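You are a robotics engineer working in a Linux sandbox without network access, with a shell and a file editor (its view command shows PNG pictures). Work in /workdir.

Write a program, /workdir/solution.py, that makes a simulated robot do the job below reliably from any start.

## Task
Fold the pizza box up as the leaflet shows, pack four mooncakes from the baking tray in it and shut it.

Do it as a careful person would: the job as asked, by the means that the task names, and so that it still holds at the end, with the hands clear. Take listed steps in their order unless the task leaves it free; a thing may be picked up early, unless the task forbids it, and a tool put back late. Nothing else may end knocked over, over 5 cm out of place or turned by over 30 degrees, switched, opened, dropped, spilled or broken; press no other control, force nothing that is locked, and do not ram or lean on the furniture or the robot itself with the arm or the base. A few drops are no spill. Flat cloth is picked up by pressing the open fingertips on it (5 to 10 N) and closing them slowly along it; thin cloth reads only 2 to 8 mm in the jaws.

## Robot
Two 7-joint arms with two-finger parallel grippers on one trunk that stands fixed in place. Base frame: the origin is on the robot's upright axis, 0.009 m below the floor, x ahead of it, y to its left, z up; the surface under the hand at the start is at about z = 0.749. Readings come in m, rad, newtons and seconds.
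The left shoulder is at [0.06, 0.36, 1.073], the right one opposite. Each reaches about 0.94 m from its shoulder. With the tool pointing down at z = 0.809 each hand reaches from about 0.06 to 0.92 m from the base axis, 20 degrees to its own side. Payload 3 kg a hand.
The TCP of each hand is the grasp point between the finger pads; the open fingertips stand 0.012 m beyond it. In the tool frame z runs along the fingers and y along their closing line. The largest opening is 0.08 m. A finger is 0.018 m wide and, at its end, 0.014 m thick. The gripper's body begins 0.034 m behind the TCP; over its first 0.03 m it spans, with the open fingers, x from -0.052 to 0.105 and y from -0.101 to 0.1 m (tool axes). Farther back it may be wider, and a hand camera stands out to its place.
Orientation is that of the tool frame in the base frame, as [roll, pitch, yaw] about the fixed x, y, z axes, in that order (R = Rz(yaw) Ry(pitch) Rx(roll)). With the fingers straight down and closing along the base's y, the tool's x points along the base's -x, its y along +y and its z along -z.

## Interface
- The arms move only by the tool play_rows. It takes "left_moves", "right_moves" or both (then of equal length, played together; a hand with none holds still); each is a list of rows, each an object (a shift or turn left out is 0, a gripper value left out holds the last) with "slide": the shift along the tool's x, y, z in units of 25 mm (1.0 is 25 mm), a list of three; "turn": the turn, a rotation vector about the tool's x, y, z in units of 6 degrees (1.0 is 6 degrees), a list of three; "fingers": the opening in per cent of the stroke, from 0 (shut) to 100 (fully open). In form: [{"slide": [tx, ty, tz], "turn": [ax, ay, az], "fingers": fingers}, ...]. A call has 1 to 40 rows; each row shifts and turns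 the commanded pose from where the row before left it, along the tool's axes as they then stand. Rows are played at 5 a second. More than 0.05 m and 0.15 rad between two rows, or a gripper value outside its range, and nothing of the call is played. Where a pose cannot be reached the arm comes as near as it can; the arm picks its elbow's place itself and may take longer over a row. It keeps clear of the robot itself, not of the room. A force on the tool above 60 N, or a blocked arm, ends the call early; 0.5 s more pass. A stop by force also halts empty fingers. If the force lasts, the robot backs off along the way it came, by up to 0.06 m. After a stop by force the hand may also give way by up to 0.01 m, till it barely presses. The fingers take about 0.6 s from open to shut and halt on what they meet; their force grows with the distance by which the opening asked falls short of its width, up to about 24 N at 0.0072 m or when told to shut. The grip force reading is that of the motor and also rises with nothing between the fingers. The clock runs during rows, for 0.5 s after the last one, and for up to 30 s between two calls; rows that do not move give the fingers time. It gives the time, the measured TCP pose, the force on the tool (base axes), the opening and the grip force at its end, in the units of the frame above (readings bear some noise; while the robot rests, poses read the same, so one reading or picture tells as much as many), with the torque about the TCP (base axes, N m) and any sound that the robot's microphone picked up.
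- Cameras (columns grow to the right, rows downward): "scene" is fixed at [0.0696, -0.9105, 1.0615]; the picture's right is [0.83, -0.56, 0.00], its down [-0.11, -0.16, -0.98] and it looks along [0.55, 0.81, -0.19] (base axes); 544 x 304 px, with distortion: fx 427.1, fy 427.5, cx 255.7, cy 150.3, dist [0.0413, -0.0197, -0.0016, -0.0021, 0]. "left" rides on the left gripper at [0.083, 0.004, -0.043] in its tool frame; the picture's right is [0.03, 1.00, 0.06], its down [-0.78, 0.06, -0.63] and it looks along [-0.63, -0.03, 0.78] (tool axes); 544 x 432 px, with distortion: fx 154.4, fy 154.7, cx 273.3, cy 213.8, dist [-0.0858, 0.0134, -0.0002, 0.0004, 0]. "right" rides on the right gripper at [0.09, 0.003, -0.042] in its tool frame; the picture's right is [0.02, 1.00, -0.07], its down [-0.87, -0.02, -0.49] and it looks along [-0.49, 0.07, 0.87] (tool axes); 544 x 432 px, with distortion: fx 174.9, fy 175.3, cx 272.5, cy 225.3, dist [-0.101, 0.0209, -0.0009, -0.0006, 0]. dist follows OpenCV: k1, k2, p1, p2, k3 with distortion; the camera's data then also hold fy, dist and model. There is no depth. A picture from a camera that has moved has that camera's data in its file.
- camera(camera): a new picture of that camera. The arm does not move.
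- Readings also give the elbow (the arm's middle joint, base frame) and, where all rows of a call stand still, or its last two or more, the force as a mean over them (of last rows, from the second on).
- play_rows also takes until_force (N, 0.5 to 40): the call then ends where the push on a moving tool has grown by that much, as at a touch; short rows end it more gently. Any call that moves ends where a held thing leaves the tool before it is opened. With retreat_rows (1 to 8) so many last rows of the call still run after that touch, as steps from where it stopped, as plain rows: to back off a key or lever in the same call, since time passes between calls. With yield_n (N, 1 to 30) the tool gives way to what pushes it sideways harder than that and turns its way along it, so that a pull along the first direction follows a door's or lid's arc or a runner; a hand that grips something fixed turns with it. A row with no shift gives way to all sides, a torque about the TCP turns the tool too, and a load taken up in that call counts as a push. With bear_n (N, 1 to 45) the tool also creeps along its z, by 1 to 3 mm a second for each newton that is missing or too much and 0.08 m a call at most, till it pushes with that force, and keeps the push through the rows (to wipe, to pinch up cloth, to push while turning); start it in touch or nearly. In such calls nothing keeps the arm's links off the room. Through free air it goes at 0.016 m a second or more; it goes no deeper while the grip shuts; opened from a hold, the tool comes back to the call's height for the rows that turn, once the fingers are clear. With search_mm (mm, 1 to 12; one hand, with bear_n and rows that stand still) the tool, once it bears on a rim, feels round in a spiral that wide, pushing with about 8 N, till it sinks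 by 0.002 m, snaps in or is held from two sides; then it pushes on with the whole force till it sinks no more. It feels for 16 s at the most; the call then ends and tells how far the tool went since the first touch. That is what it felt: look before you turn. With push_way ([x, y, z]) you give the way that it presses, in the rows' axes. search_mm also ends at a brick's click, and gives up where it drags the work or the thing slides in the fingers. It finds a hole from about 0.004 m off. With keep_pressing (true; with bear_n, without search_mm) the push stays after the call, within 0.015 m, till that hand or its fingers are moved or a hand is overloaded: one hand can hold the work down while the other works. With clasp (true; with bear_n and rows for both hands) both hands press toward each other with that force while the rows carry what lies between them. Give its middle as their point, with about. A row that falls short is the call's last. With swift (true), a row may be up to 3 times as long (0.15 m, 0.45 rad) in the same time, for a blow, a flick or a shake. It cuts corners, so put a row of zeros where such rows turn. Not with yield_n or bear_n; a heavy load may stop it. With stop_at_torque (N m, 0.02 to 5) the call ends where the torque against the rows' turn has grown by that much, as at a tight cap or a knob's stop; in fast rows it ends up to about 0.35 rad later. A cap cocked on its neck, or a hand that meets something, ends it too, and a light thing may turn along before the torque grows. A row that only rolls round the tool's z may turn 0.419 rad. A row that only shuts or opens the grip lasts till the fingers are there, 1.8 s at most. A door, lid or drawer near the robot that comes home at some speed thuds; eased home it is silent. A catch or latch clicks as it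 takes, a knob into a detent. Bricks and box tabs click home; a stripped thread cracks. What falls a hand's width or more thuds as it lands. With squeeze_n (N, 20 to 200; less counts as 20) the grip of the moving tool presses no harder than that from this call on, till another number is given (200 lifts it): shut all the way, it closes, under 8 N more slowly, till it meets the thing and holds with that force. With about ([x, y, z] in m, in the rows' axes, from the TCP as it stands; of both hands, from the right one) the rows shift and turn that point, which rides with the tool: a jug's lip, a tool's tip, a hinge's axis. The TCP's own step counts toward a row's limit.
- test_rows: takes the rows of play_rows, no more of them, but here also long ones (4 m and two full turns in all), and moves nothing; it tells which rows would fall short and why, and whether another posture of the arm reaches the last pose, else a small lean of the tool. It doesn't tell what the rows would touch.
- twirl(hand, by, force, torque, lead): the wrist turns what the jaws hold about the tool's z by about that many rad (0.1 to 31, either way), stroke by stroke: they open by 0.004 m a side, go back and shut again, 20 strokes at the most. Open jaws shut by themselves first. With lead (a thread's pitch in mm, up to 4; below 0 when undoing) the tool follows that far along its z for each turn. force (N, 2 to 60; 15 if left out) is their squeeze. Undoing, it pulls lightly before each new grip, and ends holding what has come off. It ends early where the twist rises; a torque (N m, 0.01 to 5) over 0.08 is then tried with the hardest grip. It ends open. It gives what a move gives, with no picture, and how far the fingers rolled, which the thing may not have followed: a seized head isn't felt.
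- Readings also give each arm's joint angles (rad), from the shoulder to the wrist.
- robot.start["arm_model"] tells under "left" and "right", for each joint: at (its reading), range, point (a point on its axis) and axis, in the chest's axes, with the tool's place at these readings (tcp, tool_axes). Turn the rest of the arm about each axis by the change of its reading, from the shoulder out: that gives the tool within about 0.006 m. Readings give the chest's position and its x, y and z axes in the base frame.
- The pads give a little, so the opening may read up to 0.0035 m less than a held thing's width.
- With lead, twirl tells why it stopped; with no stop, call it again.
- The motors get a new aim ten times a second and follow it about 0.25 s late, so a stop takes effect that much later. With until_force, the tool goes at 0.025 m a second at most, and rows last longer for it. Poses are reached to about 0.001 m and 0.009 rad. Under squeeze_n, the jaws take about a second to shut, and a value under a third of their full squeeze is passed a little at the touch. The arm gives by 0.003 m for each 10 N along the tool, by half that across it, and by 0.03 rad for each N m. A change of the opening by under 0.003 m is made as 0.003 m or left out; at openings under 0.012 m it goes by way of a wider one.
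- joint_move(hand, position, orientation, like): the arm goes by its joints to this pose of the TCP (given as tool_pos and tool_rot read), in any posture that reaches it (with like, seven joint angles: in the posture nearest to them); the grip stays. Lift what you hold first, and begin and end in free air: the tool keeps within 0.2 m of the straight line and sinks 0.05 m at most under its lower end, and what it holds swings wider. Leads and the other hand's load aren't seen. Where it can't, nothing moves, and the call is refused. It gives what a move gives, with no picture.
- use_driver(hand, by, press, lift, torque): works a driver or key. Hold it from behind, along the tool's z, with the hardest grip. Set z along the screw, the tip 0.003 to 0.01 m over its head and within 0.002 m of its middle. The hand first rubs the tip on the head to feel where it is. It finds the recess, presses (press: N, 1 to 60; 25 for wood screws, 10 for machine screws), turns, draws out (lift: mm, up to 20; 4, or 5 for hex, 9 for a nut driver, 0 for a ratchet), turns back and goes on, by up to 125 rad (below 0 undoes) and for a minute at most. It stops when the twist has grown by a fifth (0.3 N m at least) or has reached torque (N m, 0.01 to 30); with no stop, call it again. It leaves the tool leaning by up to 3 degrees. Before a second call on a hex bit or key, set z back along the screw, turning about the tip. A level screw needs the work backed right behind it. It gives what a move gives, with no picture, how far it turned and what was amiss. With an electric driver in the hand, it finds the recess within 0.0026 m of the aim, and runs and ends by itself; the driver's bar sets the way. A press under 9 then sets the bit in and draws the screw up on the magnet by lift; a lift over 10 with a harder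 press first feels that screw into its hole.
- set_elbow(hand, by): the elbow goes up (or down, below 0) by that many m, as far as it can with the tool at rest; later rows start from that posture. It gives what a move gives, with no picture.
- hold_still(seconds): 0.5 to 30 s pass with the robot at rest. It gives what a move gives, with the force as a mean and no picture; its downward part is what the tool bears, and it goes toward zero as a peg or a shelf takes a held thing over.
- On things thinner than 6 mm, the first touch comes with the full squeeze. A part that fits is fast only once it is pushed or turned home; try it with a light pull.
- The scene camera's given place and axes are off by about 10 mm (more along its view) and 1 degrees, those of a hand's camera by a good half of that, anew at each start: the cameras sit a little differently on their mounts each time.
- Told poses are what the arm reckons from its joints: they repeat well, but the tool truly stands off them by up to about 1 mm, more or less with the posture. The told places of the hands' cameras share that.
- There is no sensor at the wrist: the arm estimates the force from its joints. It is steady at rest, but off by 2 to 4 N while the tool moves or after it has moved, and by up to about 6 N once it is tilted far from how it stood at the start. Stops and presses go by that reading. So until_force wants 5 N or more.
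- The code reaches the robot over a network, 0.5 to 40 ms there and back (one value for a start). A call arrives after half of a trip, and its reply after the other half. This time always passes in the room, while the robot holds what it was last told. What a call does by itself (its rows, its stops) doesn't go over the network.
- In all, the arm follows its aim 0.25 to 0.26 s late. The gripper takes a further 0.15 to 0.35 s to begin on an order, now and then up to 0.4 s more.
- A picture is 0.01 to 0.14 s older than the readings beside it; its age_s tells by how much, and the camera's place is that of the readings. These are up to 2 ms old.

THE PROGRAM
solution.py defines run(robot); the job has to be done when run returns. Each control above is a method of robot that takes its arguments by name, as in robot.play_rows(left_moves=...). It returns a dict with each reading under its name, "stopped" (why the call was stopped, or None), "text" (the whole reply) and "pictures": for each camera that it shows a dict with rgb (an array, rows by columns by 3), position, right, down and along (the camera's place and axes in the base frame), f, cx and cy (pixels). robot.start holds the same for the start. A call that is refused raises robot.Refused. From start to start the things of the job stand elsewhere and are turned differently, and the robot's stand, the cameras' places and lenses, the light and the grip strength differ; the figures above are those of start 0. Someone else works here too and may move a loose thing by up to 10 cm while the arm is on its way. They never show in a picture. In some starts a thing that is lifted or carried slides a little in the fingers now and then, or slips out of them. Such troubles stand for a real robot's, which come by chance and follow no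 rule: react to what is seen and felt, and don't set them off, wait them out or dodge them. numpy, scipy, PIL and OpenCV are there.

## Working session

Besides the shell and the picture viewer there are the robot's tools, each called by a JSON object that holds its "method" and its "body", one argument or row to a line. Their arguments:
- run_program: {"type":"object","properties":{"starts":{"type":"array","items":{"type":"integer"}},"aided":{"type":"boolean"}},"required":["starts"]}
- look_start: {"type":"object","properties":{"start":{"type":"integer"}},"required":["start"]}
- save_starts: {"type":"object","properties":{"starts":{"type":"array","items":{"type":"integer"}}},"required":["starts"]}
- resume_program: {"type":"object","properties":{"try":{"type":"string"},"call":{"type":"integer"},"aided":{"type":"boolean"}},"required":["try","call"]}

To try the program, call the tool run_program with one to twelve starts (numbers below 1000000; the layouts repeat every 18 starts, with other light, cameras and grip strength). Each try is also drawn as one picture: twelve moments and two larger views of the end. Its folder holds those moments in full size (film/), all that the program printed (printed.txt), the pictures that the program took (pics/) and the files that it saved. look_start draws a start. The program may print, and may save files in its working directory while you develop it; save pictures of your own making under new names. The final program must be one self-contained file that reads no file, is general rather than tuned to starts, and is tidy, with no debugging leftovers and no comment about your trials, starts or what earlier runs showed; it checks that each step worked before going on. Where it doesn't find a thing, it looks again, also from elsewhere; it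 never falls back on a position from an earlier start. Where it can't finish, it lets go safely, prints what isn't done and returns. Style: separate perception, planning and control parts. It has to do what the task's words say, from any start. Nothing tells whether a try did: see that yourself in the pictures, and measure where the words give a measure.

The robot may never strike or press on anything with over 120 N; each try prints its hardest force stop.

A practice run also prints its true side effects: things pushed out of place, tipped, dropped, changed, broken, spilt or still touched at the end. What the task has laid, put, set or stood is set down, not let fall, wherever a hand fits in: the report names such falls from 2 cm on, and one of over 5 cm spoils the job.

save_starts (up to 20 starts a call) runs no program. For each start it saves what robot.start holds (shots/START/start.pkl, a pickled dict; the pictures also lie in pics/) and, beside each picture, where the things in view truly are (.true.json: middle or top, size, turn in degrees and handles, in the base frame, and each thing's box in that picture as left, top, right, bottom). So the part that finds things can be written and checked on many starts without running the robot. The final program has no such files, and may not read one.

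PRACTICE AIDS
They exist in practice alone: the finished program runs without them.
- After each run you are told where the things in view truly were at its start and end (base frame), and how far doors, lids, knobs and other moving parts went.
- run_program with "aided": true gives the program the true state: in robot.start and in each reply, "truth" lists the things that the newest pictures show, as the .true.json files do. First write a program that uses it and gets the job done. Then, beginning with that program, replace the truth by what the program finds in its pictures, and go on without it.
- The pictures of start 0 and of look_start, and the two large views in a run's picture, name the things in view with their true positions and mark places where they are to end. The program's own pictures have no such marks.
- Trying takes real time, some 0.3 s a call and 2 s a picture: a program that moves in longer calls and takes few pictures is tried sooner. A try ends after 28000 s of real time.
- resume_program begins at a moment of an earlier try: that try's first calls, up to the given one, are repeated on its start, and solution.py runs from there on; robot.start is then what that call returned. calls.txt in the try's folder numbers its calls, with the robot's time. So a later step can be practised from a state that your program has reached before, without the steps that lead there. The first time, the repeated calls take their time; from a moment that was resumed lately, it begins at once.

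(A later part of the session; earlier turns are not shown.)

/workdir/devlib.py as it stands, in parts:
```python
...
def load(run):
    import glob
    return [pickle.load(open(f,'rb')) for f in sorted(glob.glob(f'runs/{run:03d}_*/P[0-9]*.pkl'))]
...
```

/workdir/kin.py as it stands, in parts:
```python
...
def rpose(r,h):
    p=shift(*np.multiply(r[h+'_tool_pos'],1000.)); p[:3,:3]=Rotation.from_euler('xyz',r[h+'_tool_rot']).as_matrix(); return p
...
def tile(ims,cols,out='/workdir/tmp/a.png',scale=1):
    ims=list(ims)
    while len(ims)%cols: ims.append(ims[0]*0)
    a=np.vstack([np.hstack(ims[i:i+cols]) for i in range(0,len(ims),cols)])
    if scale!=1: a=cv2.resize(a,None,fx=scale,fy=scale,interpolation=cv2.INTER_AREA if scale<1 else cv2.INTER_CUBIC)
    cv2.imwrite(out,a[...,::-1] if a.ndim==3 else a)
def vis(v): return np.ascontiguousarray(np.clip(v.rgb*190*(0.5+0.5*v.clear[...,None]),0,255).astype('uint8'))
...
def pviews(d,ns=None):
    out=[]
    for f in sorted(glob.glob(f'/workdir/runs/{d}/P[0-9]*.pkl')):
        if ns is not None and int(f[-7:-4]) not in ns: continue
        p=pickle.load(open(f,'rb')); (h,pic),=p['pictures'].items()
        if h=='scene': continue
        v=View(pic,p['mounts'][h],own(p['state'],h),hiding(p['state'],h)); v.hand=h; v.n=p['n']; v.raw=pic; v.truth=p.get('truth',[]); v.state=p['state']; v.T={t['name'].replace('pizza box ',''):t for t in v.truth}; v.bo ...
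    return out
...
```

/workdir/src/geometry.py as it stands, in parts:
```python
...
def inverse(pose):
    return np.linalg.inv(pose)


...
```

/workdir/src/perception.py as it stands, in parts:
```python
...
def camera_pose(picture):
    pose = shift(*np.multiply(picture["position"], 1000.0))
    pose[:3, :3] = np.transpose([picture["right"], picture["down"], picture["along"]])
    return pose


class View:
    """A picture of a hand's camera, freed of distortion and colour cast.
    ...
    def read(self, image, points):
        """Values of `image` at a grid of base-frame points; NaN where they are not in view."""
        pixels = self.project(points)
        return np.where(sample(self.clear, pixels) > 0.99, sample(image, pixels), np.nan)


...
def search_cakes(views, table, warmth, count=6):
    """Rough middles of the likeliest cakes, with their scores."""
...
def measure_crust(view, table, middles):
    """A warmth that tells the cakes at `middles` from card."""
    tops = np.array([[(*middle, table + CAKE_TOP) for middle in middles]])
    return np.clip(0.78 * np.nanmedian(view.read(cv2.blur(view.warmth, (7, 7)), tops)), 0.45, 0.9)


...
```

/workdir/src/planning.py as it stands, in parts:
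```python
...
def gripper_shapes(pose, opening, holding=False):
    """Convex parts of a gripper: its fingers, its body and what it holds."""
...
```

{"method": "run_program", "body": {
  "starts": [200,201,202,203,204,205,206,207,208,209]
}}

```text
start 200: the program ran to its end; ended at 749 s after 443 calls; force stops 0; side effects: none; picture: runs/104_start200/film.png
truly, at the start (base frame, m): pizza box middle [0.503, -0.211, 0.739], turned 164.0 degrees; mooncake middle [0.573, 0.108, 0.752], turned -115.0 degrees; pizza box inside top [0.503, -0.212, 0.74], turned 164.0 degrees; mooncake middle [0.708, 0.095, 0.752], turned -38.0 degrees; mooncake middle [0.632, 0.057, 0.752], turned -168.0 degrees; mooncake middle [0.631, 0.19, 0.752], turned 169.0 degrees; pizza box front wall middle [0.533, -0.104, 0.739], turned to -0.0 degrees (shut 90.0, open 0.0); pizza box left side middle [0.605, -0.239, 0.739], turned to 0.0 degrees (shut 90.0, open 0.0); pizza box wall top middle [0.541, -0.078, 0.739], turned to -0.0 degrees (shut 90.0, open 0.0); pizza box left front ear middle [0.635, -0.131, 0.739], turned to -0.0 degrees (shut 90.0, open 0.0); pizza box inner wall middle [0.548, -0.052, 0.739], turned to 0.0 degrees (shut 90.0, open 0.0); pizza box right side middle [0.402, -0.182, 0.739], turned to 0.0 degrees (shut 90.0, open 0.0); pizza box right front ear middle [0.432, -0.074, 0.739], turned to -0.0 degrees (shut 90.0, open 0.0); pizza box back wall middle [0.474, -0.317, 0.739], turned to -0.0 degrees (shut 90.0, open 0.0); pizza box left back ear middle [0.575, -0.345, 0.739], turned to 0.0 degrees (shut 90.0, open 0.0); pizza box right back ear middle [0.372, -0.289, 0.739], turned to 0.0 degrees (shut 90.0, open 0.0)
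truly, at the end (base frame, m): pizza box middle [0.484, -0.237, 0.739], turned -177.0 degrees; pizza box wall top middle [0.479, -0.153, 0.787], turned to 89.8 degrees (shut 90.0, open 0.0); pizza box lid middle [0.484, -0.243, 0.785], turned to 92.4 degrees (shut 90.0, open 0.0); pizza box right lid wing middle [0.409, -0.244, 0.766], turned to 96.2 degrees (shut 90.0, open 0.0); pizza box lid flap middle [0.479, -0.161, 0.764], turned to 87.6 degrees (shut 90.0, open 0.0); pizza box inner wall middle [0.479, -0.157, 0.763], turned to 89.4 degrees (shut 90.0, open 0.0); pizza box right side middle [0.402, -0.241, 0.763], turned to 90.1 degrees (shut 90.0, open 0.0); pizza box front wall middle [0.479, -0.15, 0.763], turned to 89.4 degrees (shut 90.0, open 0.0); pizza box back wall middle [0.489, -0.324, 0.763], turned to 88.8 degrees (shut 90.0, open 0.0); pizza box left side middle [0.565, -0.232, 0.763], turned to 89.3 degrees (shut 90.0, open 0.0); box leaflet middle [0.814, -0.306, 0.87], turned -85.0 degrees; baking tray middle [0.632, 0.104, 0.743], turned -142.0 degrees
truly, parts that move: pizza box front wall turns from 90 (shut) to 0 (open) degrees: -0 at the start, -0 to 90.6 on the way, 89.4 at the end; pizza box left side turns from 90 (shut) to 0 (open) degrees: 0 at the start, -0.1 to 98.1 on the way, 89.3 at the end; pizza box wall top turns from 90 (shut) to 0 (open) degrees: -0 at the start, -0 to 97.4 on the way, 89.8 at the end; pizza box left front ear turns from 90 (shut) to 0 (open) degrees: -0 at the start, -0 to 136.3 on the way, 89.6 at the end; pizza box inner wall turns from 90 (shut) to 0 (open) degrees: 0 at the start, 0 to 99.6 on the way, 89.4 at the end; pizza box right side turns from 90 (shut) to 0 (open) degrees: 0 at the start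, 0 to 139.5 on the way, 90.1 at the end; pizza box right front ear turns from 90 (shut) to 0 (open) degrees: -0 at the start, -6.9 to 140.8 on the way, 89.6 at the end; pizza box back wall turns from 90 (shut) to 0 (open) degrees: -0 at the start, -0.4 to 90.5 on the way, 88.8 at the end

start 201: the program ran to its end; ended at 763 s after 443 calls; force stops 0; side effects: none; picture: runs/104_start201/film.png
truly, at the start (base frame, m): pizza box middle [0.547, -0.151, 0.75], turned -174.0 degrees; mooncake middle [0.572, 0.394, 0.764], turned -102.0 degrees; pizza box inside top [0.547, -0.153, 0.751], turned -174.0 degrees; mooncake middle [0.516, 0.327, 0.764], turned 44.0 degrees; mooncake middle [0.444, 0.368, 0.764], turned -19.0 degrees; mooncake middle [0.51, 0.455, 0.764], turned -117.0 degrees; pizza box left front ear middle [0.64, -0.029, 0.75], turned to -0.0 degrees (shut 90.0, open 0.0); pizza box wall top middle [0.532, -0.014, 0.75], turned to -0.0 degrees (shut 90.0, open 0.0); pizza box front wall middle [0.535, -0.041, 0.75], turned to -0.0 degrees (shut 90.0, open 0.0); pizza box inner wall middle [0.529, 0.013, 0.75], turned to 0.0 degrees (shut 90.0, open 0.0); pizza box left side middle [0.652, -0.14, 0.75], turned to 0.0 degrees (shut 90.0, open 0.0); box leaflet middle [0.843, -0.056, 0.881], turned -66.0 degrees; pizza box right front ear middle [0.43, -0.051, 0.75], turned to -0.0 degrees (shut 90.0, open 0.0); baking tray middle [0.497, 0.396, 0.755], turned -41.0 degrees; pizza box right side middle [0.442, -0.163, 0.75], turned to 0.0 degrees (shut 90.0, open 0.0); pizza box left back ear middle [0.663, -0.25, 0.75], turned to 0.0 degrees (shut 90.0, open 0.0)
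truly, at the end (base frame, m): pizza box middle [0.559, -0.158, 0.75], turned -168.0 degrees; pizza box wall top middle [0.542, -0.076, 0.798], turned to 89.4 degrees (shut 90.0, open 0.0); pizza box lid middle [0.56, -0.165, 0.797], turned to 93.1 degrees (shut 90.0, open 0.0); pizza box right lid wing middle [0.485, -0.177, 0.778], turned to 93.7 degrees (shut 90.0, open 0.0); pizza box lid flap middle [0.544, -0.084, 0.777], turned to 86.5 degrees (shut 90.0, open 0.0); pizza box right side middle [0.479, -0.174, 0.774], turned to 90.5 degrees (shut 90.0, open 0.0); pizza box inner wall middle [0.543, -0.08, 0.774], turned to 89.8 degrees (shut 90.0, open 0.0); pizza box front wall middle [0.542, -0.073, 0.774], turned to 89.4 degrees (shut 90.0, open 0.0); pizza box back wall middle [0.576, -0.244, 0.774], turned to 87.4 degrees (shut 90.0, open 0.0); pizza box left lid wing middle [0.634, -0.147, 0.778], turned to 93.4 degrees (shut 90.0, open 0.0); pizza box left side middle [0.639, -0.142, 0.774], turned to 89.3 degrees (shut 90.0, open 0.0); box leaflet middle [0.843, -0.056, 0.881], turned -66.0 degrees
truly, parts that move: pizza box left front ear turns from 90 (shut) to 0 (open) degrees: -0 at the start, -0 to 136.6 on the way, 89.6 at the end; pizza box wall top turns from 90 (shut) to 0 (open) degrees: -0 at the start, -0 to 96.3 on the way, 89.4 at the end; pizza box front wall turns from 90 (shut) to 0 (open) degrees: -0 at the start, -0 to 90.6 on the way, 89.4 at the end; pizza box inner wall turns from 90 (shut) to 0 (open) degrees: 0 at the start, 0 to 112.4 on the way, 89.8 at the end; pizza box left side turns from 90 (shut) to 0 (open) degrees: 0 at the start, 0 to 97.8 on the way, 89.3 at the end; pizza box right front ear turns from 90 (shut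) to 0 (open) degrees: -0 at the start, -5.8 to 139.5 on the way, 89.6 at the end; pizza box right side turns from 90 (shut) to 0 (open) degrees: 0 at the start, 0 to 138.6 on the way, 90.5 at the end; pizza box left back ear turns from 90 (shut) to 0 (open) degrees: 0 at the start, 0 to 156.8 on the way, 89.4 at the end

start 202: the program ran to its end; ended at 736 s after 434 calls; force stops 0; side effects: none; picture: runs/104_start202/film.png
truly, at the start (base frame, m): pizza box middle [0.556, -0.194, 0.734], turned 116.0 degrees; mooncake middle [0.559, 0.111, 0.748], turned -72.0 degrees; pizza box inside top [0.555, -0.195, 0.736], turned 116.0 degrees; mooncake middle [0.64, 0.153, 0.748], turned -3.0 degrees; mooncake middle [0.58, 0.169, 0.748], turned -127.0 degrees; mooncake middle [0.645, 0.086, 0.748], turned -27.0 degrees; pizza box right side middle [0.51, -0.099, 0.734], turned to 0.0 degrees (shut 90.0, open 0.0); pizza box back wall middle [0.456, -0.242, 0.734], turned to 0.0 degrees (shut 90.0, open 0.0); pizza box left side middle [0.602, -0.29, 0.734], turned to -0.0 degrees (shut 90.0, open 0.0); pizza box right back ear middle [0.411, -0.147, 0.734], turned to 0.0 degrees (shut 90.0, open 0.0); pizza box front wall middle [0.656, -0.146, 0.734], turned to -0.0 degrees (shut 90.0, open 0.0); baking tray middle [0.611, 0.132, 0.739], turned -15.0 degrees; pizza box left back ear middle [0.502, -0.337, 0.734], turned to 0.0 degrees (shut 90.0, open 0.0); pizza box wall top middle [0.681, -0.135, 0.734], turned to 0.0 degrees (shut 90.0, open 0.0); pizza box right front ear middle [0.612, -0.05, 0.734], turned to 0.0 degrees (shut 90.0, open 0.0); pizza box left front ear middle [0.703, -0.241, 0.734], turned to -0.0 degrees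 (shut 90.0, open 0.0)
truly, at the end (base frame, m): pizza box middle [0.5, -0.225, 0.734], turned -167.0 degrees; pizza box wall top middle [0.481, -0.144, 0.782], turned to 89.0 degrees (shut 90.0, open 0.0); pizza box lid middle [0.502, -0.232, 0.782], turned to 92.8 degrees (shut 90.0, open 0.0); pizza box right lid wing middle [0.428, -0.246, 0.764], turned to 95.4 degrees (shut 90.0, open 0.0); pizza box lid flap middle [0.483, -0.152, 0.762], turned to 86.8 degrees (shut 90.0, open 0.0); pizza box right side middle [0.421, -0.244, 0.759], turned to 90.9 degrees (shut 90.0, open 0.0); pizza box front wall middle [0.48, -0.141, 0.759], turned to 89.4 degrees (shut 90.0, open 0.0); pizza box back wall middle [0.52, -0.311, 0.759], turned to 87.4 degrees (shut 90.0, open 0.0); pizza box left lid wing middle [0.574, -0.212, 0.763], turned to 94.3 degrees (shut 90.0, open 0.0); pizza box left side middle [0.58, -0.207, 0.759], turned to 89.2 degrees (shut 90.0, open 0.0); box leaflet middle [0.837, -0.278, 0.866], turned -100.0 degrees; baking tray middle [0.611, 0.132, 0.739], turned -15.0 degrees
truly, parts that move: pizza box right side turns from 90 (shut) to 0 (open) degrees: 0 at the start, 0 to 138.7 on the way, 90.9 at the end; pizza box back wall turns from 90 (shut) to 0 (open) degrees: 0 at the start, -0.7 to 90.5 on the way, 87.4 at the end; pizza box left side turns from 90 (shut) to 0 (open) degrees: -0 at the start, -0 to 97.7 on the way, 89.2 at the end; pizza box right back ear turns from 90 (shut) to 0 (open) degrees: 0 at the start, -6.2 to 158.5 on the way, 89.5 at the end; pizza box front wall turns from 90 (shut) to 0 (open) degrees: -0 at the start, -0 to 90.7 on the way, 89.4 at the end; pizza box left back ear turns from 90 (shut) to 0 (open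) degrees: 0 at the start, 0 to 156.4 on the way, 89.4 at the end; pizza box wall top turns from 90 (shut) to 0 (open) degrees: 0 at the start, 0 to 97.5 on the way, 89 at the end; pizza box right front ear turns from 90 (shut) to 0 (open) degrees: 0 at the start, -6 to 138.4 on the way, 89.6 at the end

start 203: the program ran to its end; ended at 762 s after 443 calls; force stops 0; side effects: none; picture: runs/104_start203/film.png
truly, at the start (base frame, m): pizza box middle [0.557, 0.0, 0.749], turned -179.0 degrees; mooncake middle [0.578, 0.317, 0.763], turned -34.0 degrees; pizza box inside top [0.557, -0.002, 0.75], turned -179.0 degrees; mooncake middle [0.553, 0.43, 0.763], turned 82.0 degrees; mooncake middle [0.515, 0.331, 0.763], turned -74.0 degrees; mooncake middle [0.651, 0.357, 0.763], turned 170.0 degrees; pizza box left side middle [0.662, 0.002, 0.749], turned to 0.0 degrees (shut 90.0, open 0.0); pizza box left front ear middle [0.66, 0.115, 0.749], turned to -0.0 degrees (shut 90.0, open 0.0); pizza box left back ear middle [0.664, -0.108, 0.749], turned to 0.0 degrees (shut 90.0, open 0.0); baking tray middle [0.579, 0.363, 0.753], turned -120.0 degrees; pizza box front wall middle [0.554, 0.111, 0.749], turned to -0.0 degrees (shut 90.0, open 0.0); pizza box back wall middle [0.559, -0.111, 0.749], turned to -0.0 degrees (shut 90.0, open 0.0); pizza box wall top middle [0.554, 0.138, 0.749], turned to -0.0 degrees (shut 90.0, open 0.0); pizza box inner wall middle [0.553, 0.165, 0.749], turned to 0.0 degrees (shut 90.0, open 0.0); pizza box right side middle [0.451, -0.002, 0.749], turned to 0.0 degrees (shut 90.0, open 0.0); pizza box right front ear middle [0.449, 0.11, 0.749], turned to -0.0 degrees (shut 90.0, open 0.0)
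truly, at the end (base frame, m): pizza box wall top middle [0.568, -0.083, 0.797], turned to 88.9 degrees (shut 90.0, open 0.0); pizza box lid middle [0.581, -0.173, 0.795], turned to 93.5 degrees (shut 90.0, open 0.0); pizza box right lid wing middle [0.507, -0.181, 0.777], turned to 95.6 degrees (shut 90.0, open 0.0); pizza box lid flap middle [0.569, -0.091, 0.774], turned to 86.2 degrees (shut 90.0, open 0.0); pizza box right side middle [0.5, -0.178, 0.773], turned to 91.1 degrees (shut 90.0, open 0.0); pizza box front wall middle [0.567, -0.08, 0.773], turned to 89.4 degrees (shut 90.0, open 0.0); pizza box back wall middle [0.594, -0.253, 0.773], turned to 87.4 degrees (shut 90.0, open 0.0); pizza box left side middle [0.661, -0.154, 0.773], turned to 89.3 degrees (shut 90.0, open 0.0)
truly, parts that move: pizza box left side turns from 90 (shut) to 0 (open) degrees: 0 at the start, 0 to 97.4 on the way, 89.3 at the end; pizza box left front ear turns from 90 (shut) to 0 (open) degrees: -0 at the start, -0 to 138 on the way, 89.6 at the end; pizza box left back ear turns from 90 (shut) to 0 (open) degrees: 0 at the start, 0 to 156.8 on the way, 89.5 at the end; pizza box front wall turns from 90 (shut) to 0 (open) degrees: -0 at the start, -0 to 90.8 on the way, 89.4 at the end; pizza box back wall turns from 90 (shut) to 0 (open) degrees: -0 at the start, -0.7 to 90.5 on the way, 87.4 at the end; pizza box wall top turns from 90 (shut) to 0 (open) degrees: -0 at the start, -0 to 96.3 on the way, 88.9 at the end; pizza box inner wall turns from 90 (shut) to 0 (open) degrees: 0 at the start, 0 to 107.6 on the way, 90.3 at the end; pizza box right side turns from 90 (shut) to 0 (open) degrees: 0 at the start, 0 to 138.2 on the way, 91.1 at the end

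start 204: the program ran to its end; ended at 742 s after 438 calls; force stops 0; side effects: none; picture: runs/104_start204/film.png
truly, at the start (base frame, m): pizza box middle [0.532, -0.189, 0.743], turned 133.0 degrees; mooncake middle [0.554, 0.086, 0.757], turned 39.0 degrees; pizza box inside top [0.531, -0.19, 0.744], turned 133.0 degrees; mooncake middle [0.627, 0.059, 0.757], turned -17.0 degrees; mooncake middle [0.556, 0.165, 0.757], turned 32.0 degrees; mooncake middle [0.645, 0.127, 0.757], turned -28.0 degrees; baking tray middle [0.603, 0.11, 0.747], turned 2.0 degrees; pizza box left side middle [0.604, -0.267, 0.743], turned to -0.0 degrees (shut 90.0, open 0.0); pizza box left front ear middle [0.687, -0.19, 0.743], turned to -0.0 degrees (shut 90.0, open 0.0); box leaflet middle [0.835, -0.12, 0.874], turned -89.0 degrees; pizza box front wall middle [0.614, -0.114, 0.743], turned to -0.0 degrees (shut 90.0, open 0.0); pizza box left back ear middle [0.523, -0.341, 0.743], turned to 0.0 degrees (shut 90.0, open 0.0); pizza box right front ear middle [0.543, -0.035, 0.743], turned to -0.0 degrees (shut 90.0, open 0.0); pizza box wall top middle [0.634, -0.095, 0.743], turned to -0.0 degrees (shut 90.0, open 0.0); pizza box inner wall middle [0.654, -0.077, 0.743], turned to 0.0 degrees (shut 90.0, open 0.0); pizza box back wall middle [0.451, -0.264, 0.743], turned to -0.0 degrees (shut 90.0, open 0.0)
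truly, at the end (base frame, m): pizza box middle [0.484, -0.234, 0.743], turned -176.0 degrees; pizza box inside top [0.484, -0.236, 0.744], turned -176.0 degrees; pizza box wall top middle [0.479, -0.151, 0.791], turned to 88.2 degrees (shut 90.0, open 0.0); pizza box lid middle [0.484, -0.239, 0.789], turned to 91.5 degrees (shut 90.0, open 0.0); pizza box right lid wing middle [0.409, -0.241, 0.77], turned to 96.1 degrees (shut 90.0, open 0.0); pizza box inner wall middle [0.479, -0.155, 0.767], turned to 90.9 degrees (shut 90.0, open 0.0); pizza box lid flap middle [0.479, -0.158, 0.767], turned to 88.7 degrees (shut 90.0, open 0.0); pizza box right side middle [0.403, -0.239, 0.767], turned to 90.3 degrees (shut 90.0, open 0.0); pizza box front wall middle [0.478, -0.147, 0.767], turned to 89.4 degrees (shut 90.0, open 0.0); pizza box back wall middle [0.489, -0.321, 0.767], turned to 90.0 degrees (shut 90.0, open 0.0); pizza box right back ear middle [0.435, -0.321, 0.767], turned to 89.6 degrees (shut 90.0, open 0.0); pizza box left lid wing middle [0.559, -0.232, 0.77], turned to 95.3 degrees (shut 90.0, open 0.0); pizza box left side middle [0.565, -0.229, 0.767], turned to 89.3 degrees (shut 90.0, open 0.0); baking tray middle [0.603, 0.11, 0.747], turned 2.0 degrees; box leaflet middle [0.835, -0.12, 0.874], turned -89.0 degrees
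truly, parts that move: pizza box left side turns from 90 (shut) to 0 (open) degrees: -0 at the start, -0.1 to 99.3 on the way, 89.3 at the end; pizza box left front ear turns from 90 (shut) to 0 (open) degrees: -0 at the start, -0 to 139.5 on the way, 89.6 at the end; pizza box front wall turns from 90 (shut) to 0 (open) degrees: -0 at the start, -0 to 90.7 on the way, 89.4 at the end; pizza box left back ear turns from 90 (shut) to 0 (open) degrees: 0 at the start, 0 to 157.2 on the way, 89.6 at the end; pizza box right front ear turns from 90 (shut) to 0 (open) degrees: -0 at the start, -6.7 to 136.8 on the way, 89.6 at the end; pizza box wall top turns from 90 (shut) to 0 (open) degrees: -0 at the start, -0 to 91.4 on the way, 88.2 at the end; pizza box inner wall turns from 90 (shut) to 0 (open) degrees: 0 at the start, 0 to 104.2 on the way, 90.9 at the end; pizza box back wall turns from 90 (shut) to 0 (open) degrees: -0 at the start, -0.5 to 90.5 on the way, 90 at the end

start 205: the program ran to its end; ended at 766 s after 443 calls; force stops 0; side effects: none; picture: runs/104_start205/film.png
truly, at the start (base frame, m): pizza box middle [0.535, -0.112, 0.741], turned 175.0 degrees; mooncake middle [0.505, 0.259, 0.755], turned 148.0 degrees; pizza box inside top [0.535, -0.114, 0.743], turned 175.0 degrees; mooncake middle [0.634, 0.268, 0.755], turned -99.0 degrees; mooncake middle [0.578, 0.213, 0.755], turned -109.0 degrees; mooncake middle [0.564, 0.339, 0.755], turned -140.0 degrees; pizza box left side middle [0.64, -0.121, 0.741], turned to 0.0 degrees (shut 90.0, open 0.0); pizza box front wall middle [0.544, -0.002, 0.741], turned to -0.0 degrees (shut 90.0, open 0.0); pizza box wall top middle [0.546, 0.025, 0.741], turned to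 -0.0 degrees (shut 90.0, open 0.0); pizza box left front ear middle [0.649, -0.009, 0.741], turned to -0.0 degrees (shut 90.0, open 0.0); pizza box back wall middle [0.526, -0.223, 0.741], turned to -0.0 degrees (shut 90.0, open 0.0); pizza box right side middle [0.43, -0.104, 0.741], turned to 0.0 degrees (shut 90.0, open 0.0); pizza box inner wall middle [0.548, 0.052, 0.741], turned to 0.0 degrees (shut 90.0, open 0.0); pizza box left back ear middle [0.631, -0.23, 0.741], turned to 0.0 degrees (shut 90.0, open 0.0); pizza box right front ear middle [0.439, 0.008, 0.741], turned to -0.0 degrees (shut 90.0, open 0.0); pizza box right back ear middle [0.421, -0.214, 0.741], turned to 0.0 degrees (shut 90.0, open 0.0)
truly, at the end (base frame, m): pizza box wall top middle [0.568, -0.072, 0.79], turned to 88.3 degrees (shut 90.0, open 0.0); pizza box lid middle [0.577, -0.162, 0.787], turned to 94.2 degrees (shut 90.0, open 0.0); pizza box right lid wing middle [0.502, -0.168, 0.768], turned to 94.6 degrees (shut 90.0, open 0.0); pizza box right side middle [0.495, -0.164, 0.766], turned to 90.5 degrees (shut 90.0, open 0.0); pizza box inner wall middle [0.568, -0.076, 0.766], turned to 90.9 degrees (shut 90.0, open 0.0); pizza box lid flap middle [0.568, -0.081, 0.765], turned to 85.5 degrees (shut 90.0, open 0.0); pizza box front wall middle [0.567, -0.069, 0.766], turned to 89.4 degrees (shut 90.0, open 0.0); pizza box back wall middle [0.585, -0.243, 0.766], turned to 87.5 degrees (shut 90.0, open 0.0); pizza box left side middle [0.658, -0.147, 0.766], turned to 89.4 degrees (shut 90.0, open 0.0); box leaflet middle [0.867, -0.041, 0.873], turned -82.0 degrees; baking tray middle [0.584, 0.269, 0.746], turned 56.0 degrees
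truly, parts that move: pizza box left side turns from 90 (shut) to 0 (open) degrees: 0 at the start, 0 to 98.8 on the way, 89.4 at the end; pizza box front wall turns from 90 (shut) to 0 (open) degrees: -0 at the start, -0 to 90.6 on the way, 89.4 at the end; pizza box wall top turns from 90 (shut) to 0 (open) degrees: -0 at the start, -0 to 96.8 on the way, 88.3 at the end; pizza box left front ear turns from 90 (shut) to 0 (open) degrees: -0 at the start, -0 to 137.5 on the way, 89.6 at the end; pizza box back wall turns from 90 (shut) to 0 (open) degrees: -0 at the start, -0.6 to 90.5 on the way, 87.5 at the end; pizza box right side turns from 90 (shut) to 0 (open) degrees: 0 at the start, 0 to 139.3 on the way, 90.5 at the end; pizza box inner wall turns from 90 (shut) to 0 (open) degrees: 0 at the start, 0 to 109 on the way, 90.9 at the end; pizza box left back ear turns from 90 (shut) to 0 (open) degrees: 0 at the start, 0 to 157.1 on the way, 89.4 at the end

start 206: the program ran to its end; ended at 797 s after 467 calls; force stops 0; side effects: none; picture: runs/104_start206/film.png
truly, at the start (base frame, m): pizza box middle [0.532, -0.24, 0.75], turned 171.0 degrees; mooncake middle [0.742, 0.08, 0.763], turned 27.0 degrees; pizza box inside top [0.531, -0.242, 0.751], turned 171.0 degrees; mooncake middle [0.683, 0.029, 0.763], turned -139.0 degrees; mooncake middle [0.598, 0.118, 0.763], turned 76.0 degrees; mooncake middle [0.651, 0.168, 0.763], turned -49.0 degrees; box leaflet middle [0.802, -0.284, 0.881], turned -110.0 degrees; pizza box left side middle [0.636, -0.256, 0.75], turned to 0.0 degrees (shut 90.0, open 0.0); baking tray middle [0.671, 0.106, 0.755], turned -138.0 degrees; pizza box back wall middle [0.515, -0.349,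 0.75], turned to -0.0 degrees (shut 90.0, open 0.0); pizza box left back ear middle [0.619, -0.365, 0.75], turned to 0.0 degrees (shut 90.0, open 0.0); pizza box front wall middle [0.548, -0.13, 0.75], turned to -0.0 degrees (shut 90.0, open 0.0); pizza box left front ear middle [0.653, -0.145, 0.75], turned to -0.0 degrees (shut 90.0, open 0.0); pizza box wall top middle [0.553, -0.103, 0.75], turned to -0.0 degrees (shut 90.0, open 0.0); pizza box right side middle [0.427, -0.224, 0.75], turned to 0.0 degrees (shut 90.0, open 0.0); pizza box inner wall middle [0.557, -0.077, 0.75], turned to 0.0 degrees (shut 90.0, open 0.0)
truly, at the end (base frame, m): pizza box middle [0.471, -0.253, 0.75], turned -167.0 degrees; pizza box wall top middle [0.453, -0.171, 0.798], turned to 88.1 degrees (shut 90.0, open 0.0); pizza box lid middle [0.473, -0.259, 0.796], turned to 93.7 degrees (shut 90.0, open 0.0); pizza box right lid wing middle [0.399, -0.274, 0.777], turned to 95.8 degrees (shut 90.0, open 0.0); pizza box right side middle [0.392, -0.271, 0.774], turned to 89.7 degrees (shut 90.0, open 0.0); pizza box lid flap middle [0.455, -0.179, 0.774], turned to 86.0 degrees (shut 90.0, open 0.0); pizza box front wall middle [0.452, -0.168, 0.774], turned to 89.4 degrees (shut 90.0, open 0.0); pizza box back wall middle [0.491, -0.338, 0.774], turned to 87.8 degrees (shut 90.0, open 0.0); pizza box left side middle [0.551, -0.235, 0.774], turned to 89.4 degrees (shut 90.0, open 0.0); box leaflet middle [0.802, -0.284, 0.881], turned -110.0 degrees; baking tray middle [0.671, 0.105, 0.755], turned -138.0 degrees
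truly, parts that move: pizza box left side turns from 90 (shut) to 0 (open) degrees: 0 at the start, 0 to 98.2 on the way, 89.4 at the end; pizza box back wall turns from 90 (shut) to 0 (open) degrees: -0 at the start, -0.4 to 90.5 on the way, 87.8 at the end; pizza box left back ear turns from 90 (shut) to 0 (open) degrees: 0 at the start, 0 to 156.8 on the way, 89.4 at the end; pizza box front wall turns from 90 (shut) to 0 (open) degrees: -0 at the start, -0 to 90.6 on the way, 89.4 at the end; pizza box left front ear turns from 90 (shut) to 0 (open) degrees: -0 at the start, -0 to 137.9 on the way, 89.6 at the end; pizza box wall top turns from 90 (shut) to 0 (open) degrees: -0 at the start, -0 to 93.2 on the way, 88.1 at the end; pizza box right side turns from 90 (shut) to 0 (open) degrees: 0 at the start, 0 to 140 on the way, 89.7 at the end; pizza box inner wall turns from 90 (shut) to 0 (open) degrees: 0 at the start, 0 to 110.9 on the way, 91 at the end

start 207: the program ran to its end; ended at 832 s after 482 calls; force stops 0; side effects: none; picture: runs/104_start207/film.png
truly, at the start (base frame, m): pizza box middle [0.528, -0.246, 0.737], turned -156.0 degrees; mooncake middle [0.431, 0.164, 0.75], turned 68.0 degrees; pizza box inside top [0.529, -0.248, 0.739], turned -156.0 degrees; mooncake middle [0.48, 0.209, 0.75], turned 2.0 degrees; mooncake middle [0.558, 0.143, 0.75], turned 84.0 degrees; mooncake middle [0.482, 0.13, 0.75], turned -38.0 degrees; baking tray middle [0.493, 0.169, 0.742], turned -137.0 degrees; pizza box right side middle [0.431, -0.288, 0.737], turned to 0.0 degrees (shut 90.0, open 0.0); pizza box back wall middle [0.572, -0.348, 0.737], turned to -0.0 degrees (shut 90.0, open 0.0); pizza box right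 back ear middle [0.475, -0.389, 0.737], turned to 0.0 degrees (shut 90.0, open 0.0); pizza box front wall middle [0.484, -0.144, 0.737], turned to -0.0 degrees (shut 90.0, open 0.0); pizza box right front ear middle [0.386, -0.185, 0.737], turned to -0.0 degrees (shut 90.0, open 0.0); pizza box left side middle [0.625, -0.204, 0.737], turned to 0.0 degrees (shut 90.0, open 0.0); pizza box wall top middle [0.473, -0.119, 0.737], turned to -0.0 degrees (shut 90.0, open 0.0); pizza box left back ear middle [0.669, -0.305, 0.737], turned to 0.0 degrees (shut 90.0, open 0.0); pizza box inner wall middle [0.462, -0.095, 0.737], turned to 0.0 degrees (shut 90.0, open 0.0)
truly, at the end (base frame, m): pizza box middle [0.511, -0.217, 0.737], turned -170.0 degrees; pizza box wall top middle [0.497, -0.135, 0.786], turned to 84.1 degrees (shut 90.0, open 0.0); pizza box lid middle [0.512, -0.224, 0.784], turned to 93.6 degrees (shut 90.0, open 0.0); pizza box right lid wing middle [0.437, -0.234, 0.765], turned to 94.6 degrees (shut 90.0, open 0.0); pizza box lid flap middle [0.498, -0.143, 0.763], turned to 86.1 degrees (shut 90.0, open 0.0); pizza box inner wall middle [0.497, -0.138, 0.762], turned to 95.0 degrees (shut 90.0, open 0.0); pizza box right side middle [0.431, -0.231, 0.761], turned to 90.4 degrees (shut 90.0, open 0.0); pizza box front wall middle [0.496, -0.131, 0.761], turned to 89.4 degrees (shut 90.0, open 0.0); pizza box back wall middle [0.526, -0.303, 0.761], turned to 87.5 degrees (shut 90.0, open 0.0); pizza box left side middle [0.592, -0.203, 0.761], turned to 89.4 degrees (shut 90.0, open 0.0); baking tray middle [0.493, 0.169, 0.742], turned -137.0 degrees; box leaflet middle [0.82, -0.121, 0.868], turned -82.0 degrees
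truly, parts that move: pizza box right side turns from 90 (shut) to 0 (open) degrees: 0 at the start, 0 to 140.1 on the way, 90.4 at the end; pizza box back wall turns from 90 (shut) to 0 (open) degrees: -0 at the start, -0.3 to 90.5 on the way, 87.5 at the end; pizza box right back ear turns from 90 (shut) to 0 (open) degrees: 0 at the start, -8.3 to 157 on the way, 89.4 at the end; pizza box front wall turns from 90 (shut) to 0 (open) degrees: -0 at the start, -0 to 90.7 on the way, 89.4 at the end; pizza box right front ear turns from 90 (shut) to 0 (open) degrees: -0 at the start, -8 to 138.6 on the way, 89.6 at the end; pizza box left side turns from 90 (shut) to 0 (open) degrees: 0 at the start, 0 to 98.4 on the way, 89.4 at the end; pizza box wall top turns from 90 (shut) to 0 (open) degrees: -0 at the start, -0 to 90.7 on the way, 84.1 at the end; pizza box left back ear turns from 90 (shut) to 0 (open) degrees: 0 at the start, 0 to 157.2 on the way, 89.5 at the end

start 208: the program ran to its end; ended at 739 s after 433 calls; force stops 0; side effects: none; picture: runs/104_start208/film.png
truly, at the start (base frame, m): pizza box middle [0.597, -0.179, 0.741], turned 175.0 degrees; mooncake middle [0.666, 0.221, 0.755], turned 49.0 degrees; pizza box inside top [0.597, -0.181, 0.742], turned 175.0 degrees; mooncake middle [0.743, 0.187, 0.755], turned 116.0 degrees; mooncake middle [0.758, 0.088, 0.755], turned 94.0 degrees; mooncake middle [0.641, 0.136, 0.755], turned -82.0 degrees; baking tray middle [0.711, 0.154, 0.746], turned 74.0 degrees; pizza box left side middle [0.703, -0.188, 0.741], turned to 0.0 degrees (shut 90.0, open 0.0); pizza box back wall middle [0.588, -0.289, 0.741], turned to -0.0 degrees (shut 90.0, open 0.0); pizza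 box front wall middle [0.606, -0.069, 0.741], turned to -0.0 degrees (shut 90.0, open 0.0); pizza box right side middle [0.492, -0.17, 0.741], turned to 0.0 degrees (shut 90.0, open 0.0); pizza box left back ear middle [0.693, -0.297, 0.741], turned to 0.0 degrees (shut 90.0, open 0.0); pizza box wall top middle [0.609, -0.041, 0.741], turned to -0.0 degrees (shut 90.0, open 0.0); pizza box left front ear middle [0.712, -0.076, 0.741], turned to -0.0 degrees (shut 90.0, open 0.0); pizza box right back ear middle [0.483, -0.28, 0.741], turned to 0.0 degrees (shut 90.0, open 0.0); pizza box right front ear middle [0.501, -0.058, 0.741], turned to -0.0 degrees (shut 90.0, open 0.0)
truly, at the end (base frame, m): pizza box middle [0.504, -0.228, 0.741], turned -167.0 degrees; mooncake middle [0.54, -0.251, 0.754], turned -95.0 degrees; pizza box inside top [0.504, -0.23, 0.742], turned -167.0 degrees; mooncake middle [0.483, -0.264, 0.754], turned -54.0 degrees; mooncake middle [0.527, -0.191, 0.754], turned 13.0 degrees; mooncake middle [0.468, -0.206, 0.754], turned 82.0 degrees; baking tray middle [0.711, 0.154, 0.746], turned 74.0 degrees; pizza box lid flap middle [0.558, -0.469, 0.896], turned to 53.3 degrees (shut 90.0, open 0.0); pizza box left lid wing middle [0.616, -0.384, 0.841], turned to 94.6 degrees (shut 90.0, open 0.0); pizza box lid middle [0.545, -0.41, 0.824], turned to -0.0 degrees (shut 90.0, open 0.0); pizza box right lid wing middle [0.469, -0.417, 0.841], turned to 94.7 degrees (shut 90.0, open 0.0); box leaflet middle [0.902, -0.214, 0.872], turned -104.0 degrees; pizza box wall top middle [0.485, -0.147, 0.789], turned to 88.9 degrees (shut 90.0, open 0.0); pizza box left side middle [0.584, -0.21, 0.765], turned to 89.1 degrees (shut 90.0, open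 0.0); pizza box front wall middle [0.485, -0.144, 0.765], turned to 89.4 degrees (shut 90.0, open 0.0); pizza box inner wall middle [0.486, -0.151, 0.765], turned to 90.3 degrees (shut 90.0, open 0.0)
truly, parts that move: pizza box left side turns from 90 (shut) to 0 (open) degrees: 0 at the start, 0 to 98 on the way, 89.1 at the end; pizza box back wall turns from 90 (shut) to 0 (open) degrees: -0 at the start, -0.5 to 40.3 on the way, 40.2 at the end; pizza box front wall turns from 90 (shut) to 0 (open) degrees: -0 at the start, -0 to 90.6 on the way, 89.4 at the end; pizza box right side turns from 90 (shut) to 0 (open) degrees: 0 at the start, 0 to 139 on the way, 91 at the end; pizza box left back ear turns from 90 (shut) to 0 (open) degrees: 0 at the start, 0 to 156.5 on the way, 87.3 at the end; pizza box wall top turns from 90 (shut) to 0 (open) degrees: -0 at the start, -0 to 97.6 on the way, 88.9 at the end; pizza box left front ear turns from 90 (shut) to 0 (open) degrees: -0 at the start, -0 to 137.8 on the way, 89.6 at the end; pizza box right back ear turns from 90 (shut) to 0 (open) degrees: 0 at the start, -6.7 to 157.1 on the way, 87.3 at the end
Stopped: no further cake was found.  Not done: pack the cakes; shut the lid; check.

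start 209: the program ran to its end; ended at 828 s after 474 calls; force stops 0; side effects: none; picture: runs/104_start209/film.png
truly, at the start (base frame, m): pizza box middle [0.61, -0.244, 0.737], turned 172.0 degrees; mooncake middle [0.558, 0.172, 0.75], turned 142.0 degrees; pizza box inside top [0.61, -0.246, 0.738], turned 172.0 degrees; mooncake middle [0.592, 0.224, 0.75], turned -109.0 degrees; mooncake middle [0.679, 0.225, 0.75], turned -88.0 degrees; mooncake middle [0.65, 0.153, 0.75], turned -26.0 degrees; pizza box front wall middle [0.626, -0.135, 0.737], turned to -0.0 degrees (shut 90.0, open 0.0); pizza box right side middle [0.506, -0.229, 0.737], turned to 0.0 degrees (shut 90.0, open 0.0); pizza box right front ear middle [0.522, -0.118, 0.737], turned to -0.0 degrees (shut 90.0, open 0.0); pizza box wall top middle [0.63, -0.108, 0.737], turned to -0.0 degrees (shut 90.0, open 0.0); pizza box inner wall middle [0.634, -0.081, 0.737], turned to 0.0 degrees (shut 90.0, open 0.0); pizza box left side middle [0.715, -0.26, 0.737], turned to 0.0 degrees (shut 90.0, open 0.0); pizza box back wall middle [0.594, -0.354, 0.737], turned to -0.0 degrees (shut 90.0, open 0.0); pizza box left front ear middle [0.731, -0.148, 0.737], turned to -0.0 degrees (shut 90.0, open 0.0); baking tray middle [0.623, 0.182, 0.741], turned 158.0 degrees; pizza box right back ear middle [0.49, -0.338, 0.737], turned to 0.0 degrees (shut 90.0, open 0.0)
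truly, at the end (base frame, m): pizza box middle [0.52, -0.207, 0.737], turned 170.0 degrees; pizza box wall top middle [0.535, -0.124, 0.785], turned to 87.5 degrees (shut 90.0, open 0.0); pizza box lid middle [0.519, -0.211, 0.784], turned to 90.0 degrees (shut 90.0, open 0.0); pizza box right lid wing middle [0.446, -0.195, 0.766], turned to 96.0 degrees (shut 90.0, open 0.0); pizza box lid flap middle [0.534, -0.131, 0.765], turned to 90.2 degrees (shut 90.0, open 0.0); pizza box right side middle [0.44, -0.192, 0.761], turned to 90.1 degrees (shut 90.0, open 0.0); pizza box front wall middle [0.535, -0.121, 0.761], turned to 89.4 degrees (shut 90.0, open 0.0); pizza box back wall middle [0.505, -0.292, 0.761], turned to 90.1 degrees (shut 90.0, open 0.0); pizza box left lid wing middle [0.594, -0.222, 0.766], turned to 95.7 degrees (shut 90.0, open 0.0); pizza box left side middle [0.6, -0.221, 0.761], turned to 89.1 degrees (shut 90.0, open 0.0); baking tray middle [0.623, 0.182, 0.741], turned 158.0 degrees
truly, parts that move: pizza box front wall turns from 90 (shut) to 0 (open) degrees: -0 at the start, -0 to 90.7 on the way, 89.4 at the end; pizza box right side turns from 90 (shut) to 0 (open) degrees: 0 at the start, 0 to 139.3 on the way, 90.1 at the end; pizza box right front ear turns from 90 (shut) to 0 (open) degrees: -0 at the start, -6.7 to 142.1 on the way, 89.6 at the end; pizza box wall top turns from 90 (shut) to 0 (open) degrees: -0 at the start, -0 to 91 on the way, 87.5 at the end; pizza box inner wall turns from 90 (shut) to 0 (open) degrees: 0 at the start, 0 to 109.9 on the way, 91.6 at the end; pizza box left side turns from 90 (shut) to 0 (open) degrees: 0 at the start, 0 to 99.2 on the way, 89.1 at the end; pizza box back wall turns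 from 90 (shut) to 0 (open) degrees: -0 at the start, -0.5 to 90.5 on the way, 90.1 at the end; pizza box left front ear turns from 90 (shut) to 0 (open) degrees: -0 at the start, -0 to 138.6 on the way, 89.6 at the end
```

```bash
cd /workdir && ls runs/104_start208/pics | tail -16; cat runs/104_start208/pics/$(ls runs/104_start208/pics | grep json | tail -1) | head -c 900; echo; tail -22 runs/104_start208/calls.txt
```

```text
437_left.json
437_left.png
440_left.json
440_left.png
451_left.json
451_left.png
463_left.json
463_left.png
466_left.json
466_left.png
468_left.json
468_left.png
471_left.json
471_left.png
474_left.json
474_left.png
{"position": [0.6971, 0.1907, 0.9662], "right": [0.9067, 0.4213, -0.0199], "down": [0.4052, -0.8572, 0.3179], "along": [0.1169, -0.2963, -0.9479], "f": 197.3, "cx": 273.4, "cy": 217.0, "fy": 196.7, "dist": [-0.1414, 0.0393, 0.001, -0.0005, 0], "model": "radial", "age_s": 0.042}
412 712.7 s hold_still
413 714.2 s play_rows
414 715.6 s play_rows
415 716.9 s play_rows
416 718.7 s play_rows
417 719.8 s joint_move
418 719.8 s camera
419 722.9 s play_rows
420 724.0 s joint_move
421 724.0 s camera
422 725.9 s play_rows
423 725.9 s camera
424 727.7 s play_rows
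425 728.7 s joint_move
426 728.7 s camera
427 731.2 s play_rows
428 732.1 s joint_move
429 732.1 s camera
430 733.3 s play_rows
431 735.7 s play_rows
432 736.8 s play_rows
433 739.2 s play_rows
```

{"method": "save_starts", "body": {
  "starts": [208]
}}

```text
shots/208: start.pkl, pics/000_scene.true.json, pics/000_right.true.json, pics/000_left.true.json
```

```bash
cd /workdir && cat >> kin.py <<'EOF'
def fview(d,name,opening=80.0):
    import json
    s=pickle.load(open(f"/workdir/shots/{d.split('start')[1]}/start.pkl",'rb')); h=name.split('_')[1]
    pic=json.load(open(f'/workdir/runs/{d}/pics/{name}.json')); pic['rgb']=cv2.imread(f'/workdir/runs/{d}/pics/{name}.png')[...,::-1]
    pose=camera_pose(pic)@inverse(inverse(rpose(s,h))@camera_pose(s['pictures'][h])); g=gripper_shapes(pose,opening)
    v=View(pic,np.zeros(6),g,g); v.raw=pic; return v
EOF
ls runs/104_start208/pics | grep png | head -16 | tr '\n' ' '; cat > tmp/q.py <<'EOF'
from kin import *
d='104_start208'; table=739.5
names=[f.split('/')[-1][:-4] for f in sorted(glob.glob(f'runs/{d}/pics/*.png'))]
C=[(666,221),(743,187),(758,88),(641,136)]
for n in names[:20]:
    if 'left' in n: print(n,measure_crust(fview(d,n),table,C))
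v=fview(d,'463_left')
for c in (0.5,0.6,0.7,0.8,0.9): print(c,[(tuple(m),round(float(s),2)) for m,s in search_cakes([v],table,c,5)])
w=np.clip(v.warmth/1.2*255,0,255).astype('uint8')
tile([vis(v),cv2.applyColorMap(w,cv2.COLORMAP_JET)[...,::-1]],2)
EOF
./q -W ignore tmp/q.py | sed 's/np.float64//g'
```

```text
000_left.png 000_right.png 000_scene.png 001_left.png 002_right.png 022_right.png 025_right.png 030_right.png 034_right.png 038_right.png 042_right.png 047_left.png 050_left.png 055_left.png 059_left.png 062_left.png 000_left 0.7374792
001_left 0.7344821
047_left 0.72918856
050_left 0.67367357
055_left nan
059_left nan
062_left 0.6673616
065_left 0.6858691
070_left 0.6955245
087_left 0.6815617
0.5 [(((562.0), (-152.0)), 0.35), (((418.0), (-180.0)), 0.35), (((598.0), (-304.0)), 0.31), (((706.0), (-580.0)), 0.31), (((722.0), (-620.0)), 0.3)]
0.6 [(((722.0), (-620.0)), 0.42), (((706.0), (-580.0)), 0.4), (((686.0), (-532.0)), 0.4), (((666.0), (-492.0)), 0.39), (((738.0), (-660.0)), 0.39)]
0.7 [(((478.0), (-272.0)), 0.48), (((466.0), (-208.0)), 0.45), (((542.0), (-260.0)), 0.43), (((742.0), (-668.0)), 0.42), (((798.0), (-796.0)), 0.41)]
0.8 [(((466.0), (-208.0)), 0.52), (((482.0), (-272.0)), 0.5), (((542.0), (-256.0)), 0.49), (((526.0), (-196.0)), 0.48), (((798.0), (-796.0)), 0.32)]
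0.9 [(((542.0), (-256.0)), 0.54), (((482.0), (-268.0)), 0.53), (((526.0), (-196.0)), 0.46), (((470.0), (-212.0)), 0.44), (((582.0), (-180.0)), 0.31)]
```

View /workdir/tmp/a.png

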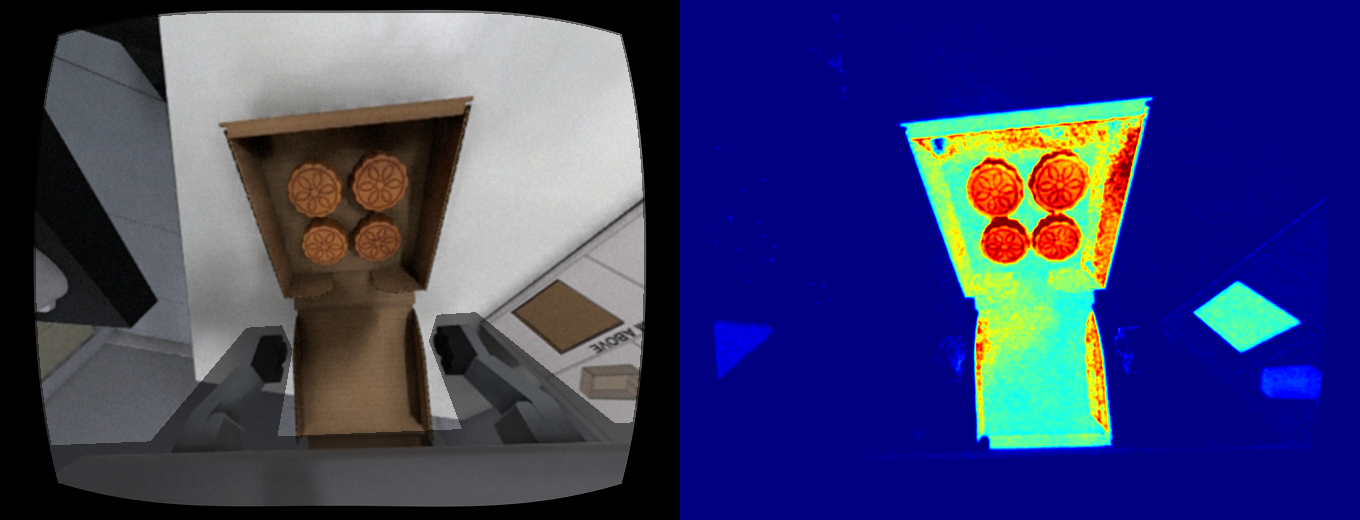

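```bash
cd /workdir && cat > tmp/mkset.py <<'EOF'
from kin import *
out=[]; done=set()
for d in sorted(glob.glob('runs/*_start*'),reverse=True):
    s=int(d.split('start')[1])
    if s in done or int(d[5:8])<85: continue
    try:
        m1=pickle.load(open(d+'/mark_1.pkl','rb'))
    except Exception: continue
    L=open(d+'/log.txt').read().split('\n')
    ins=[];fnd=[]
    for a,b in zip(L,L[1:]):
        if b.startswith('PACKED') and 'LOOK' in a: ins.append(int(a.split()[0]))
        if ' CAKES ' in a: fnd.append(int(a.split()[0]))
    if len(ins)<3: continue
    done.add(s)
    V=pviews(d[5:],[m1['n']]+ins+fnd)
    for v in V:
        v.cakes=np.array([t['centre'] for t in v.truth if t['name']=='mooncake']).reshape(-1,3)*1000
        v.kind='above' if v.n==m1['n'] else 'in' if v.n in ins else 'find'
        v.tool=rpose(v.state,'left')
        v.rgb=v.rgb.astype(np.float16); del v.raw,v.state,v.grey,v.warmth,v.truth,v.T; v.clear=v.clear>0
        v.box=v.box and (v.box.frame,v.box.angles)
    out.append((s,m1['table'],[v.__dict__ for v in V]))
pickle.dump(out,open('tmp/cakeset.pkl','wb')); print(len(out),sum(len(o[2]) for o in out))
EOF
./q -W ignore tmp/mkset.py; ls -la tmp/cakeset.pkl; free -g | head -2
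```

```text
41 640
-rw-r--r-- 1 agent agent 1584857990 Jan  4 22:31 tmp/cakeset.pkl
               total        used        free      shared  buff/cache   available
Mem:               3           0           3           0           0           3
```

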